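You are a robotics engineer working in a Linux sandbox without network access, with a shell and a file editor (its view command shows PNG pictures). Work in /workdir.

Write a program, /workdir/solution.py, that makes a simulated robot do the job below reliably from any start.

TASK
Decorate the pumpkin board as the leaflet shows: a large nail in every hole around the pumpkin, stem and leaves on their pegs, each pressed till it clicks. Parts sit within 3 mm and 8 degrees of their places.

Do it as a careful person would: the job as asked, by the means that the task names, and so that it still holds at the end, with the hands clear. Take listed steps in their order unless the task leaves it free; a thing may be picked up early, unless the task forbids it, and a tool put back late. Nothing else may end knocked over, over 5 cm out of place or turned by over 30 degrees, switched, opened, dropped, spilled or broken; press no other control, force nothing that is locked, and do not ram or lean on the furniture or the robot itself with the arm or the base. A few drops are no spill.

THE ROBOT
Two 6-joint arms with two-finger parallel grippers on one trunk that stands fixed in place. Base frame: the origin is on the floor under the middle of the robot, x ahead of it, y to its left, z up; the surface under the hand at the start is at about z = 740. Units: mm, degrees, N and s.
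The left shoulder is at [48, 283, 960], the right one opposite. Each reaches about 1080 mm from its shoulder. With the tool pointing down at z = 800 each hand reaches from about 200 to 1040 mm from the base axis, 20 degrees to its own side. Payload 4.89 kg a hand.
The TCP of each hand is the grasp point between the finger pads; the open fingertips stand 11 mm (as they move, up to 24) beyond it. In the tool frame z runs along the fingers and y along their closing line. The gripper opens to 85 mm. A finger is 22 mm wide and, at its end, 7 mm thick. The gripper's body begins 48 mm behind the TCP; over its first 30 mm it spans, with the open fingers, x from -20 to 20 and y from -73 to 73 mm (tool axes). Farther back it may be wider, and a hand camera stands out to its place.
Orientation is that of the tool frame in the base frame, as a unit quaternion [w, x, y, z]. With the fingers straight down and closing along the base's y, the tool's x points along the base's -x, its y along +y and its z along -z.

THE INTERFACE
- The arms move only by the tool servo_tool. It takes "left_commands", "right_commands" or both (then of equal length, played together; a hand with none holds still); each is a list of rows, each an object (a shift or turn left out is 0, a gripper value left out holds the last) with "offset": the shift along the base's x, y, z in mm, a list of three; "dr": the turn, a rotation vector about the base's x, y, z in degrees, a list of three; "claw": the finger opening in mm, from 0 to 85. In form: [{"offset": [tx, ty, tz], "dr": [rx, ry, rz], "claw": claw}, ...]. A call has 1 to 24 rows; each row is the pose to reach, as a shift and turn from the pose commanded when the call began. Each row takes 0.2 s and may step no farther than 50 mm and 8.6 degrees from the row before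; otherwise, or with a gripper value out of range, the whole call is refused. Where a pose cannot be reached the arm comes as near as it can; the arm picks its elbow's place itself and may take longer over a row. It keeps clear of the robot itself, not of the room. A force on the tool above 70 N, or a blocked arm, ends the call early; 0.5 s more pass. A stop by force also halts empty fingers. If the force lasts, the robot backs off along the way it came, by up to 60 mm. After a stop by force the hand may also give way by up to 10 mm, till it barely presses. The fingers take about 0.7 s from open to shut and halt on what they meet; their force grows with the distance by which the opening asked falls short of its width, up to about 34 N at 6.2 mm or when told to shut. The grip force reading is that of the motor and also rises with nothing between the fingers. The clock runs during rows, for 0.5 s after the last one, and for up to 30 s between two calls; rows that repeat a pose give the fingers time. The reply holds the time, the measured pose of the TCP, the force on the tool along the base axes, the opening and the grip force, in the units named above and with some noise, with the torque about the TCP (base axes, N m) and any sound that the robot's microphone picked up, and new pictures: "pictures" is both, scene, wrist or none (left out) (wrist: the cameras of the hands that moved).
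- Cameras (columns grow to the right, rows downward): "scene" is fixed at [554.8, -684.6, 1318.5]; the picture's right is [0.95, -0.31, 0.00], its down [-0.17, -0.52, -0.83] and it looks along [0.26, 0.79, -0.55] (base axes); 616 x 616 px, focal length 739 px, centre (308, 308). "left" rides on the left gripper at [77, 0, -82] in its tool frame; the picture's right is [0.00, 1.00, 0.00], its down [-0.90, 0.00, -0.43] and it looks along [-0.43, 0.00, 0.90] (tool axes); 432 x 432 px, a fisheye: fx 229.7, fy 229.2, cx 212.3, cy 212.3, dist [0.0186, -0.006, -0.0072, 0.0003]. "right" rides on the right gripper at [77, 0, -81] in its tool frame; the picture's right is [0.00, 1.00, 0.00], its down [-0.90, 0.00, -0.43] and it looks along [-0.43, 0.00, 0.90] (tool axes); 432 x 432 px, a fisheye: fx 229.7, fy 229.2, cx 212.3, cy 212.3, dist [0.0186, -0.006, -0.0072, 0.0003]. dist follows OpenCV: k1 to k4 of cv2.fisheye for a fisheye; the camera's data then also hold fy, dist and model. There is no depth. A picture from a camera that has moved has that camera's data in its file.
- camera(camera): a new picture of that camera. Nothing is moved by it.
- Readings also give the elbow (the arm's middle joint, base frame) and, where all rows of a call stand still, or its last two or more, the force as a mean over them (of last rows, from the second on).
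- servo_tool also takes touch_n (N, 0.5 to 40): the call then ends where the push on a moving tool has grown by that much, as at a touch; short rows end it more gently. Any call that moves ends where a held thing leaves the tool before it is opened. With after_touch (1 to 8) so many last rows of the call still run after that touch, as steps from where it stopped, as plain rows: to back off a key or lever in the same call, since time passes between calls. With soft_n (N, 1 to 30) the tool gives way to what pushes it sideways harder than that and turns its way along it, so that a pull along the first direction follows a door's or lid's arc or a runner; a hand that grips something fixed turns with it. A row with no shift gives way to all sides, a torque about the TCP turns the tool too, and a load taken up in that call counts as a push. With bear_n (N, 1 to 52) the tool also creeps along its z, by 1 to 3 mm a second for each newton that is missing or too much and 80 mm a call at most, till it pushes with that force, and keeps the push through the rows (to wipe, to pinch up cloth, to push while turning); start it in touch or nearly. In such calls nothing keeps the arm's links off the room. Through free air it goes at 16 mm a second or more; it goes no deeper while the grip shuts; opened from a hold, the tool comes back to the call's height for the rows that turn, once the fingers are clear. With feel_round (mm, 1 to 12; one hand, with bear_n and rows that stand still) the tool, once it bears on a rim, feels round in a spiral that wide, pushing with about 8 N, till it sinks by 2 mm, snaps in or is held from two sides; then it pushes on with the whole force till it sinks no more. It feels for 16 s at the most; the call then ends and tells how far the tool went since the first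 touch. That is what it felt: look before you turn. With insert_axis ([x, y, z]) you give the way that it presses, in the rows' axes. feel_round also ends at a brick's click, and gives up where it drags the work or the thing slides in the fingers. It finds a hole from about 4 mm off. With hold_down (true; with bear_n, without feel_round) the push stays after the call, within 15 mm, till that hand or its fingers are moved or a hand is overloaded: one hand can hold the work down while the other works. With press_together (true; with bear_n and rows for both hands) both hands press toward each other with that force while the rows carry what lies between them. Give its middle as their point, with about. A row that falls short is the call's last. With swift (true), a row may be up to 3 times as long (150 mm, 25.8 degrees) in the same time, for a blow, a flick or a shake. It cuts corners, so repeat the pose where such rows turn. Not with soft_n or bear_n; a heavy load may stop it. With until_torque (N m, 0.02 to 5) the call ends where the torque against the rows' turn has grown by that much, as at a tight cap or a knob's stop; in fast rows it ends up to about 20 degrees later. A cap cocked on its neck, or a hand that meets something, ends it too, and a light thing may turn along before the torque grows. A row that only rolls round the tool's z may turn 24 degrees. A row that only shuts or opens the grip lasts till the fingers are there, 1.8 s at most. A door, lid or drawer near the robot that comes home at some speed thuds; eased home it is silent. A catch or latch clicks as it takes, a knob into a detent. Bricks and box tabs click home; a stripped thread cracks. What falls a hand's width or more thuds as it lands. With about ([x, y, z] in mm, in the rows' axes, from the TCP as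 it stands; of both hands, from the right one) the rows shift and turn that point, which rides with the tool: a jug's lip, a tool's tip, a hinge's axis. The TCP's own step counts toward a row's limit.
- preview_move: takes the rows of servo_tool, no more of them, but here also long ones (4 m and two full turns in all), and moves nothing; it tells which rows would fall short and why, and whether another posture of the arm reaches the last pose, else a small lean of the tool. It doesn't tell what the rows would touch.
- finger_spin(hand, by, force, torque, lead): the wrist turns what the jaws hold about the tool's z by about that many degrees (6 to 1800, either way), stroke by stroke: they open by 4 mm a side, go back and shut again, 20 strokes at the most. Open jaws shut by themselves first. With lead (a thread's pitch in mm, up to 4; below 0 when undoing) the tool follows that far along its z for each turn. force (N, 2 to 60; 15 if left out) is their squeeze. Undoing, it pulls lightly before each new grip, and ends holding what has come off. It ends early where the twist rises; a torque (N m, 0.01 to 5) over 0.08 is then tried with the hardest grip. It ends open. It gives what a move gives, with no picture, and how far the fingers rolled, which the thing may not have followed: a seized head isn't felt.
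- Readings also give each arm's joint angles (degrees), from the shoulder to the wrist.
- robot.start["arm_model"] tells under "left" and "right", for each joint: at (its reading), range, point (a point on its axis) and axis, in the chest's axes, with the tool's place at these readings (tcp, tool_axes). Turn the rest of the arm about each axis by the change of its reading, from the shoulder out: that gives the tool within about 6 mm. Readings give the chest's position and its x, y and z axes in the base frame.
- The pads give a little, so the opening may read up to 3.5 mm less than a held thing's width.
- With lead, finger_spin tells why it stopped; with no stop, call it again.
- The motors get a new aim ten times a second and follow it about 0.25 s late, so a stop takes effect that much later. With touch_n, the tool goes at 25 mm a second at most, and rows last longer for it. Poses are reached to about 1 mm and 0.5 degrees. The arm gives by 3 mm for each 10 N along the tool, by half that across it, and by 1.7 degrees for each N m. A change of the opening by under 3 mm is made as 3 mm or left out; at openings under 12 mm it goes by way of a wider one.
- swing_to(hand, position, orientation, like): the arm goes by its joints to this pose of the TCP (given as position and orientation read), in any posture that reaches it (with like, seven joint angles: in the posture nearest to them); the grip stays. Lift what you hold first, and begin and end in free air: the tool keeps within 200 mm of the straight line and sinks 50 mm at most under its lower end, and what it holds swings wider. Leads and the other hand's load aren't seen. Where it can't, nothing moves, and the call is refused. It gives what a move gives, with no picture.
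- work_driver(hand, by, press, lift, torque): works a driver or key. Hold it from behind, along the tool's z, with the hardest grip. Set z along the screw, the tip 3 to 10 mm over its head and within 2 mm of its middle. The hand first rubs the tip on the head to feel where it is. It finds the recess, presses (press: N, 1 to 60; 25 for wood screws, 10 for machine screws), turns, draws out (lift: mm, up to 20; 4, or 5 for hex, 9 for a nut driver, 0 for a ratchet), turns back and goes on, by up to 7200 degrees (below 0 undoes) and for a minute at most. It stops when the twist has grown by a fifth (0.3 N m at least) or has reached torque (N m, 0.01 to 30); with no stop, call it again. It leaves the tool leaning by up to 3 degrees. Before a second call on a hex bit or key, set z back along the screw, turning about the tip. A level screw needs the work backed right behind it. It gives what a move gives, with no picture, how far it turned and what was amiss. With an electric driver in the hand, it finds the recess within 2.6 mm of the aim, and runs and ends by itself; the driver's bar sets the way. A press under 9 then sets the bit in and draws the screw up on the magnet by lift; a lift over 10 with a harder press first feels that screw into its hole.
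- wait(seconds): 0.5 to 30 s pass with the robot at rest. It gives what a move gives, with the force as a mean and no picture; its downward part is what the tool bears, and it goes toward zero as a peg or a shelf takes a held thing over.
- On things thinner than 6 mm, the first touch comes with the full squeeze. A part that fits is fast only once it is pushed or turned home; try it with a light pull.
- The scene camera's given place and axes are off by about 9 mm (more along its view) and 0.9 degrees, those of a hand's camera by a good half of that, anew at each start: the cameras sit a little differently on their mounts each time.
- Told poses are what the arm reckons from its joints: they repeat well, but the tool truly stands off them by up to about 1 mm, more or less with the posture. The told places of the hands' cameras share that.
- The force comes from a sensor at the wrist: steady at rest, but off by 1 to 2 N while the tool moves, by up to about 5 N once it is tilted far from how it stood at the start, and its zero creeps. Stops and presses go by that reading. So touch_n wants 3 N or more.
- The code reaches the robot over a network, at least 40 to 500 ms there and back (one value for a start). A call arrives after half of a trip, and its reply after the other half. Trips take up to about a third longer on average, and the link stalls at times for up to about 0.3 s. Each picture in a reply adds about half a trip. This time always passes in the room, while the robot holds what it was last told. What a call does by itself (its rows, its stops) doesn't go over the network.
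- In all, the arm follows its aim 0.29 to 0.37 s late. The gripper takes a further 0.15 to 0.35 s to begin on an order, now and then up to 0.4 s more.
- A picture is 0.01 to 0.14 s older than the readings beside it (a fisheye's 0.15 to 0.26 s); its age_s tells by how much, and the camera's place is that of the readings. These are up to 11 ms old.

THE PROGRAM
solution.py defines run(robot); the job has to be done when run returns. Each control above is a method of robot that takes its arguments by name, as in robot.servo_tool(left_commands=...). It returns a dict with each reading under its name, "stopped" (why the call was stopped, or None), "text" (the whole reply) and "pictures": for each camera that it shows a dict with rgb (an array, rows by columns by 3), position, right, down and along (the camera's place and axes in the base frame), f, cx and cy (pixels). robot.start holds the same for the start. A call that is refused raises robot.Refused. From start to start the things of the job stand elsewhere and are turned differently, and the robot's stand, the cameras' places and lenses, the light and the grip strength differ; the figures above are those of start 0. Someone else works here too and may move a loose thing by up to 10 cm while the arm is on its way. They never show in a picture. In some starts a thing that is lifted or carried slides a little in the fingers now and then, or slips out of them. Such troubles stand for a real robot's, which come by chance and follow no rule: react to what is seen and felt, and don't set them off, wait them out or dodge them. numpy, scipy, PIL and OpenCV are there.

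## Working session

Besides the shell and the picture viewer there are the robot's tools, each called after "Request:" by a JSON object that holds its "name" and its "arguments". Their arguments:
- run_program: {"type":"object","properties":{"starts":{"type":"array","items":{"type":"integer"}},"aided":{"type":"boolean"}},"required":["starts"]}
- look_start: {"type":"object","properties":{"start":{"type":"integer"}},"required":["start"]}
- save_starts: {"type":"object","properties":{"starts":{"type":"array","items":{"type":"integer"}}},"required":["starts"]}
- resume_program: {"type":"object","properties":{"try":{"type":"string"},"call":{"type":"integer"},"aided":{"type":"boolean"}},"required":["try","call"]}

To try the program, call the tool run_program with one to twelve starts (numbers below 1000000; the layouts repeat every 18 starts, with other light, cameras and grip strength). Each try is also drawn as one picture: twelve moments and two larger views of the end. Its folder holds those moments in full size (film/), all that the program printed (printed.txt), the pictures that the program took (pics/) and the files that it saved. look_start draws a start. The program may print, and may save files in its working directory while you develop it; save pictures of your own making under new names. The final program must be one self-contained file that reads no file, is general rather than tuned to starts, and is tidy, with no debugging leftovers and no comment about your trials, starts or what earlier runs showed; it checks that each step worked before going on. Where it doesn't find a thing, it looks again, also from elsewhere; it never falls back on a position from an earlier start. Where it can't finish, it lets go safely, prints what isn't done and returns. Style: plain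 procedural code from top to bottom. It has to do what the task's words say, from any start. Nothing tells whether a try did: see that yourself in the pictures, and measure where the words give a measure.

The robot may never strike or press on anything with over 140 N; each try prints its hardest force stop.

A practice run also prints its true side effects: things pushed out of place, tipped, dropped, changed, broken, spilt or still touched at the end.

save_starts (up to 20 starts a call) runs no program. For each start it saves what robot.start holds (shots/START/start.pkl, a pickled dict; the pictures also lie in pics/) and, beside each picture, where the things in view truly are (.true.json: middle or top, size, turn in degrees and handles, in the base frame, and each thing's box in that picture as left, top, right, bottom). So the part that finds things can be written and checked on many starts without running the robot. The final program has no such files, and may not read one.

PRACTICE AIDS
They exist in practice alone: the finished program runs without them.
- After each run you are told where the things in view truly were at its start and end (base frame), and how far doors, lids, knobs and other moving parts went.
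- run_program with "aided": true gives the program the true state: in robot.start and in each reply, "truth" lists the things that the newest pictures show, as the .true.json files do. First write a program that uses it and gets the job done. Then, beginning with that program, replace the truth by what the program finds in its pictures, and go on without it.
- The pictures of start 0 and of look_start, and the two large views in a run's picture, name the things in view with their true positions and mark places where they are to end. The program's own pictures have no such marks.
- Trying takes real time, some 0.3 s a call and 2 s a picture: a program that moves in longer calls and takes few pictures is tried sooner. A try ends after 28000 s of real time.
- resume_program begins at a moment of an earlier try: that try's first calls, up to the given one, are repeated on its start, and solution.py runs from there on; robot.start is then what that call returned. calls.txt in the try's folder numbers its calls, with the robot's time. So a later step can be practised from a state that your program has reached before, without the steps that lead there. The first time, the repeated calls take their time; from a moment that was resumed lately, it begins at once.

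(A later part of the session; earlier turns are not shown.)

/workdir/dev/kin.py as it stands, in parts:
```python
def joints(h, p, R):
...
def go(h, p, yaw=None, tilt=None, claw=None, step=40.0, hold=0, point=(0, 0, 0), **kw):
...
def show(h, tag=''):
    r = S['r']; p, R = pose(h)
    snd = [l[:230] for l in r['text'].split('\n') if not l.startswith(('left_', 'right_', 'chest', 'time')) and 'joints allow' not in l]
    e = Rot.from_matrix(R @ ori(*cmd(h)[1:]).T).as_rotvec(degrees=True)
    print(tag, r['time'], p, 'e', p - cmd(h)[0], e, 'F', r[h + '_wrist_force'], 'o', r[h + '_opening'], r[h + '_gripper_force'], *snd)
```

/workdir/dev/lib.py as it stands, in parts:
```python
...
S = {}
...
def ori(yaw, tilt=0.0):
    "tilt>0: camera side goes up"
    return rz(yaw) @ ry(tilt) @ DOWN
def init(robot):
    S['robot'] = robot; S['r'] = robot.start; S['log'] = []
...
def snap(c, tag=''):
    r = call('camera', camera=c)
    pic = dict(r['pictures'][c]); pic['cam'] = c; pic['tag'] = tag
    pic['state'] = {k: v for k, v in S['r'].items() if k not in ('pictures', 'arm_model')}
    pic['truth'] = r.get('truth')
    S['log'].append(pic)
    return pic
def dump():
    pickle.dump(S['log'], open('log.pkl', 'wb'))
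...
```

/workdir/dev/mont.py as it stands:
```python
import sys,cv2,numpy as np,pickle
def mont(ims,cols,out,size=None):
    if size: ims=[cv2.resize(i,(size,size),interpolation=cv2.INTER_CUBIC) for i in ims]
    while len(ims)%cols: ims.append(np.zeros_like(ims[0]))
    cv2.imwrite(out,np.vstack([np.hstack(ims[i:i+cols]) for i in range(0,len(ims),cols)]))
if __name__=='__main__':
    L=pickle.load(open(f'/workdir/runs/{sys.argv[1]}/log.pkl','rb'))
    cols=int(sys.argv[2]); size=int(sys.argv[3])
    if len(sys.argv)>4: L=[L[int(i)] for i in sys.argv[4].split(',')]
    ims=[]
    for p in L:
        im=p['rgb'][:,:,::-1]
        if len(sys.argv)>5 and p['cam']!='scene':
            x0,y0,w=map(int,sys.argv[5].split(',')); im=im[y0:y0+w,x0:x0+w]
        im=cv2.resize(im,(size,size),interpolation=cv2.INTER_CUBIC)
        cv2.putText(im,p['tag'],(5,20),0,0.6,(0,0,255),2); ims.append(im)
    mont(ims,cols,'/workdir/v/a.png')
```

View /workdir/start0/pics/000_scene.png

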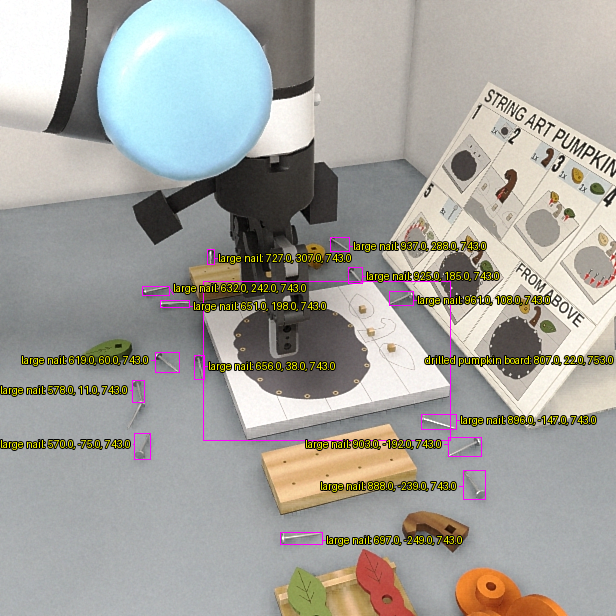

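```bash
cd /workdir; cat dev/mk.sh; python3 - <<'E'
import cv2,numpy as np,pickle,glob
ims=[]
for s in range(18):
    st=pickle.load(open(f'shots/{s}/start.pkl','rb'))
    im=st['pictures']['scene']['rgb'][:,:,::-1].copy(); cv2.putText(im,str(s),(5,30),0,1,(0,0,255),2); ims.append(im)
    print(s, np.round(st['left_position']), np.round(st['right_position']), np.round(st['pictures']['scene']['position']), st['chest position'] if 'chest position' in st else '')
for k in range(2):
    a=ims[9*k:9*k+9]
    cv2.imwrite(f'v/m{k}.png',np.vstack([np.hstack(a[i:i+3]) for i in (0,3,6)]))
print(st.keys())
E
```

```text
#!/bin/bash
cd /workdir/dev; cat "$@" > /workdir/solution.py
0 [ 575.  240. 1014.] [ 681. -206.  980.] [ 555. -685. 1318.] [0.2, -0.1, 959.8]
1 [ 665.  234. 1059.] [ 523. -282. 1081.] [ 326. -548. 1912.] [-0.1, -0.1, 959.9]
2 [ 675.  240. 1055.] [ 508. -237. 1057.] [ 512. -425. 1605.] [-0.0, 0.2, 960.1]
3 [ 667.  395. 1058.] [ 542. -143. 1019.] [ 461. -689. 1343.] [0.1, -0.2, 959.9]
4 [ 657.  189. 1059.] [ 613. -268. 1037.] [ 529.  -59. 1800.] [0.0, -0.0, 960.0]
5 [ 614.  287. 1017.] [ 557. -213. 1015.] [ 111. -884. 2243.] [0.0, 0.0, 960.0]
6 [ 573.  293. 1059.] [ 530. -181.  990.] [ 476. -721. 1383.] [0.0, 0.0, 960.0]
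7 [652. 261. 999.] [ 716. -285. 1000.] [ 564.  -76. 1752.] [-0.0, 0.0, 960.0]
8 [ 558.  293. 1043.] [ 642. -216.  988.] [  -19. -1165.  1771.] [0.1, -0.1, 959.9]
9 [660. 397. 988.] [ 543. -140. 1084.] [ 548. -579. 1501.] [-0.0, -0.0, 960.1]
10 [ 531.  180. 1088.] [ 594. -253. 1084.] [ 483.  -63. 1836.] [0.1, 0.2, 960.0]
11 [ 541.  309. 1017.] [ 578. -275. 1031.] [ 583. -716. 1354.] [-0.0, -0.1, 960.0]
12 [ 651.  415. 1069.] [ 540. -152. 1028.] [ 510. -610. 1451.] [0.1, -0.0, 960.1]
13 [ 693.  290. 1022.] [ 672. -222. 1051.] [ 230. -528. 1929.] [-0.0, -0.1, 959.9]
14 [ 513.  228. 1063.] [ 544. -131. 1051.] [  137. -1152.  1931.] [-0.1, 0.0, 960.1]
15 [ 621.  214. 1051.] [ 716. -268.  988.] [ 516.  -87. 1852.] [0.2, -0.1, 960.1]
16 [ 646.  406. 1064.] [ 516. -219. 1006.] [ 541. -540. 1501.] [-0.2, 0.2, 960.0]
17 [ 626.  256. 1062.] [ 609. -289.  988.] [ 545. -219. 1766.] [0.1, -0.1, 960.0]
dict_keys(['stopped', 'text', 'time', 'left_position', 'left_orientation', 'left_wrist_force', 'left_moment', 'left_opening', 'left_gripper_force', 'left_joint angles', 'left_elbow', 'right_position', 'right_orientation', 'right_wrist_force', 'right_moment', 'right_opening', 'right_gripper_force', 'right_joint angles', 'right_elbow', 'chest position', 'chest axes', 'pictures', 'arm_model'])
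```

View /workdir/v/m0.png

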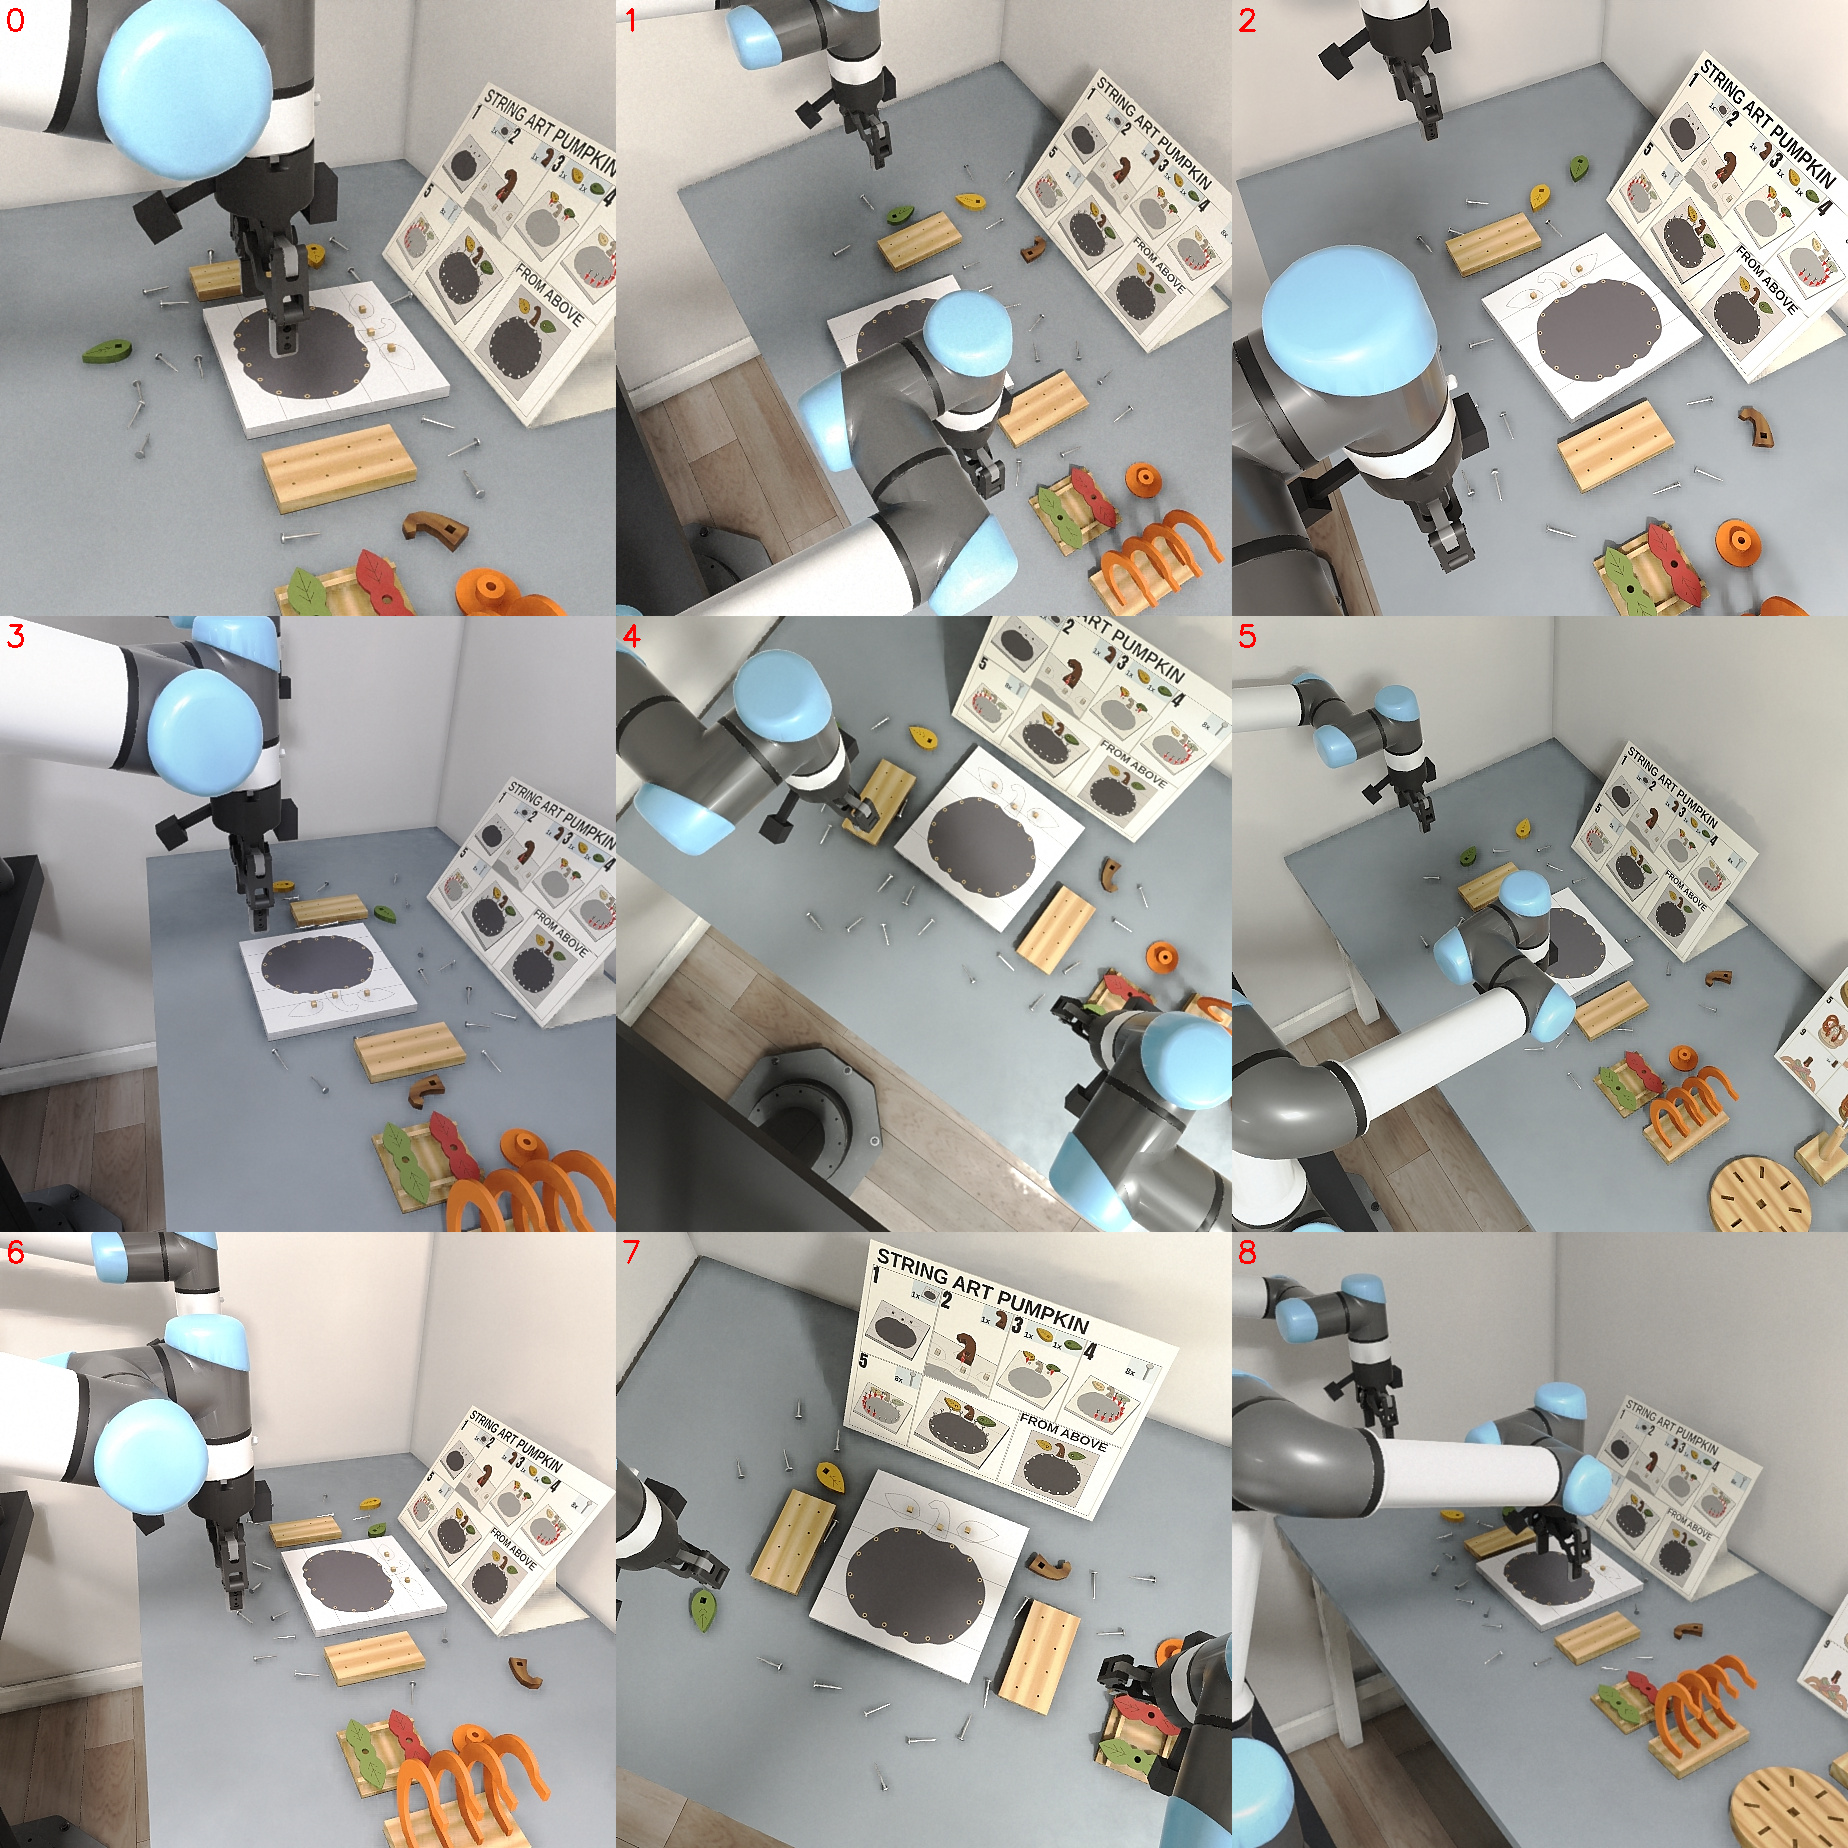

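View /workdir/v/m1.png

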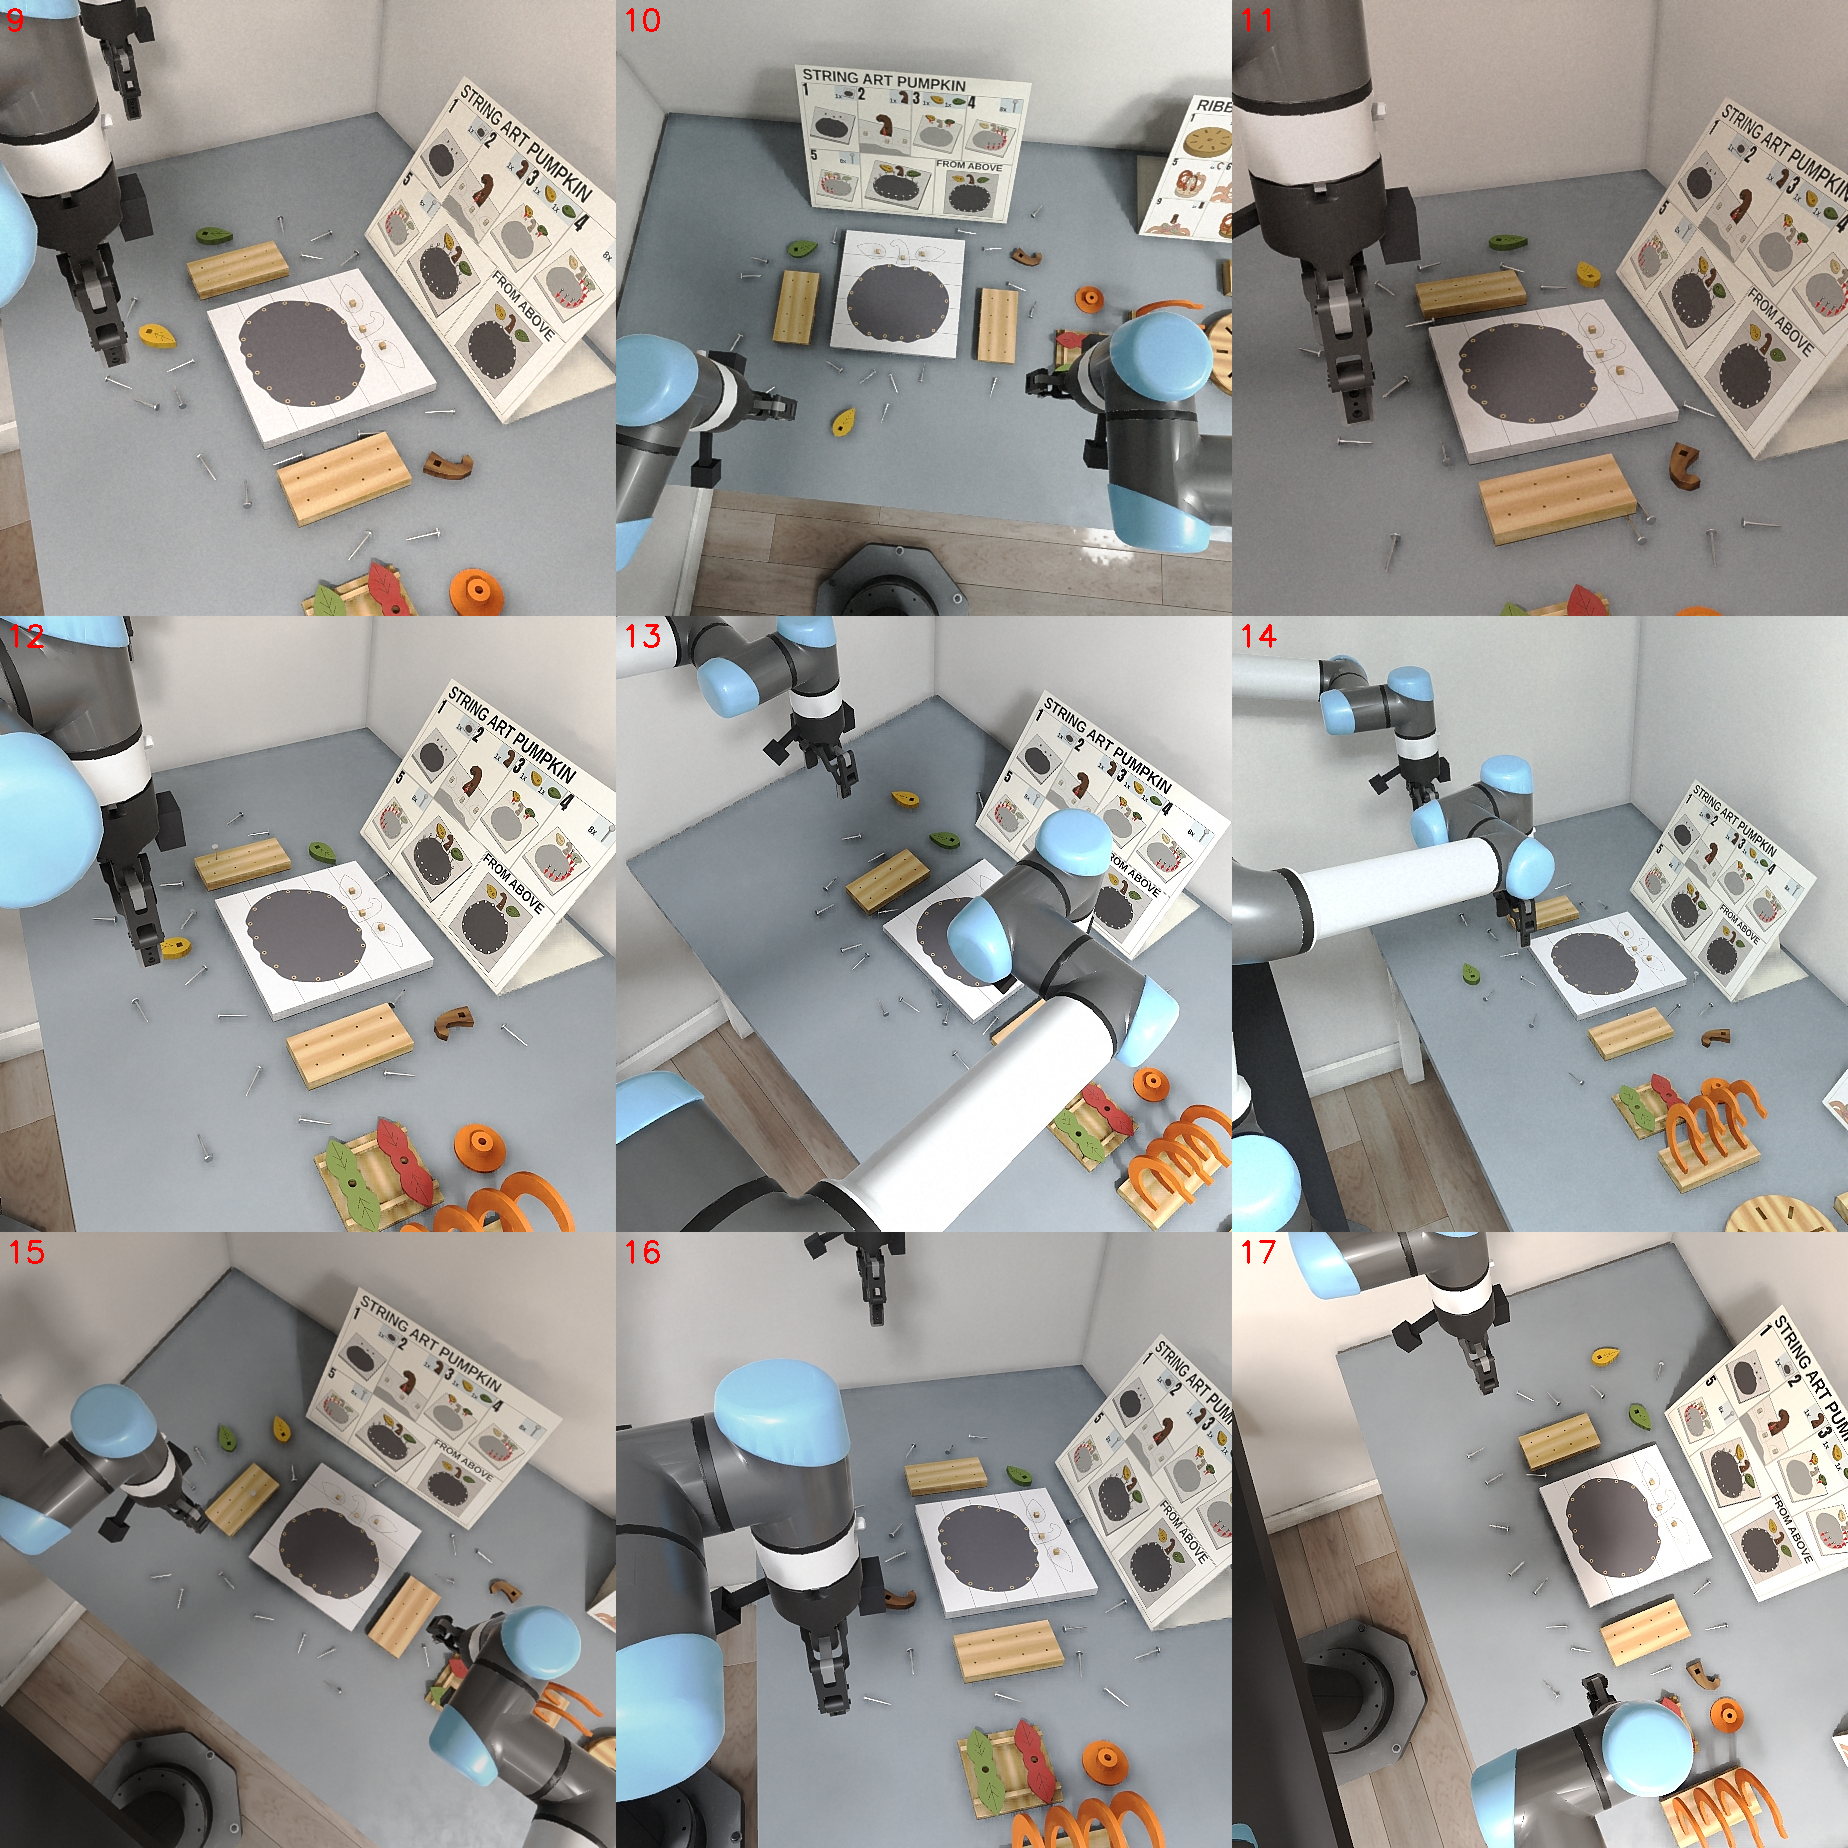

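```bash
cd /workdir; python3 dev/mont.py 010_start4 4 432 0,1,2,3,4,5,6,7,8,9,10,11
```

```text
(no output)
```

View /workdir/v/a.png

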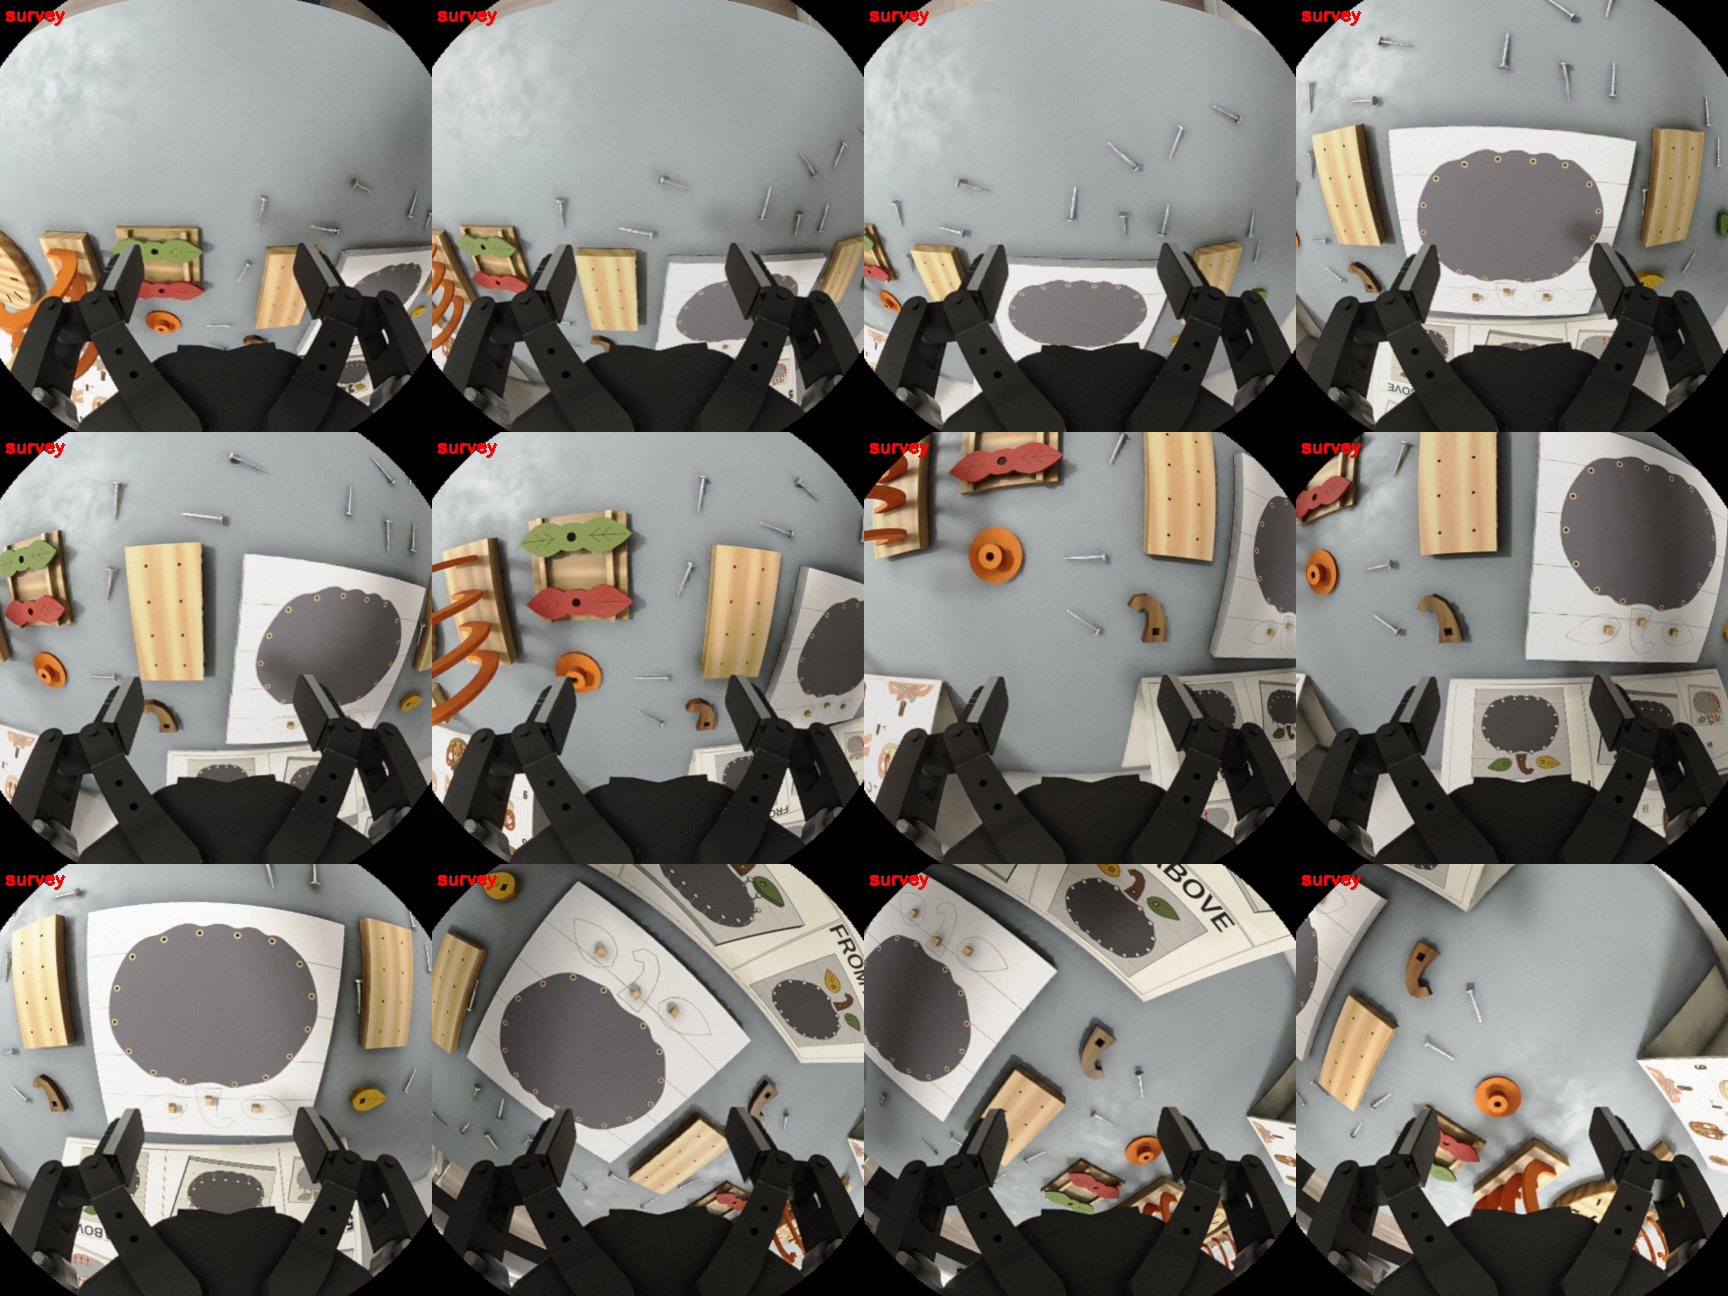

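```bash
cd /workdir; cat > dev/e8.py <<'E'
def run(robot):
    init(robot)
    B=[t for t in robot.start['truth'] if 'board' in t['name']][0]['centre']
    def look(h,p,yaw,tilt,tag):
        p=np.array(p,float)
        while joints(h,p,ori(yaw,tilt))[0]>808: p[0]-=5
        r=go(h,p,yaw,tilt,hold=1,step=48)
        if 'out of reach' in r['text'] or r['stopped']: show(h,tag)
        snap(h,tag)
    def park(h): go(h,[420,370 if h=='left' else -370,1000],0,0)
    park('left')
    for h,s,ys in (('right',-1,(-280,-50)),('left',1,(350,130))):
        for x,y,yaw in ((650,ys[0],0),(650,ys[1],0),(850,ys[1],0),(850,ys[0],0),(900,ys[0]-50,-140)): look(h,[x,y,1010],yaw,0,'high')
        park(h)
    for h,s,ys in (('right',-1,(-300,-165,-30)),('left',1,(390,250,110))):
        for dx,dy,z,yaw,tilt in ((10,0,930,0,0),(20,0,845,0,0),(-40,0,860,70,-25),(-20,60,860,120,10),(0,-40,860,-70,-20),(-30,-20,860,-110,15)):
            look(h,[B[0]+dx,B[1]+s*dy,z],s*yaw,tilt,'cal')
        for x,yy in ((600,ys),(760,ys[::-1]),(900,ys)):
            for y in yy: look(h,[x,y,885],0,0,'survey')
        for y in ys[::-1]: look(h,[900,y-50,900],-140,0,'survey')
        go(h,[700,300*s,1000],0,0); park(h)
    snap('scene','scene')
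    S['log'].append(dict(tag='start',truth=robot.start['truth'],cam='none'))
    dump()
E
dev/mk.sh lib.py kin.py e8.py
```

```text
(no output)
```

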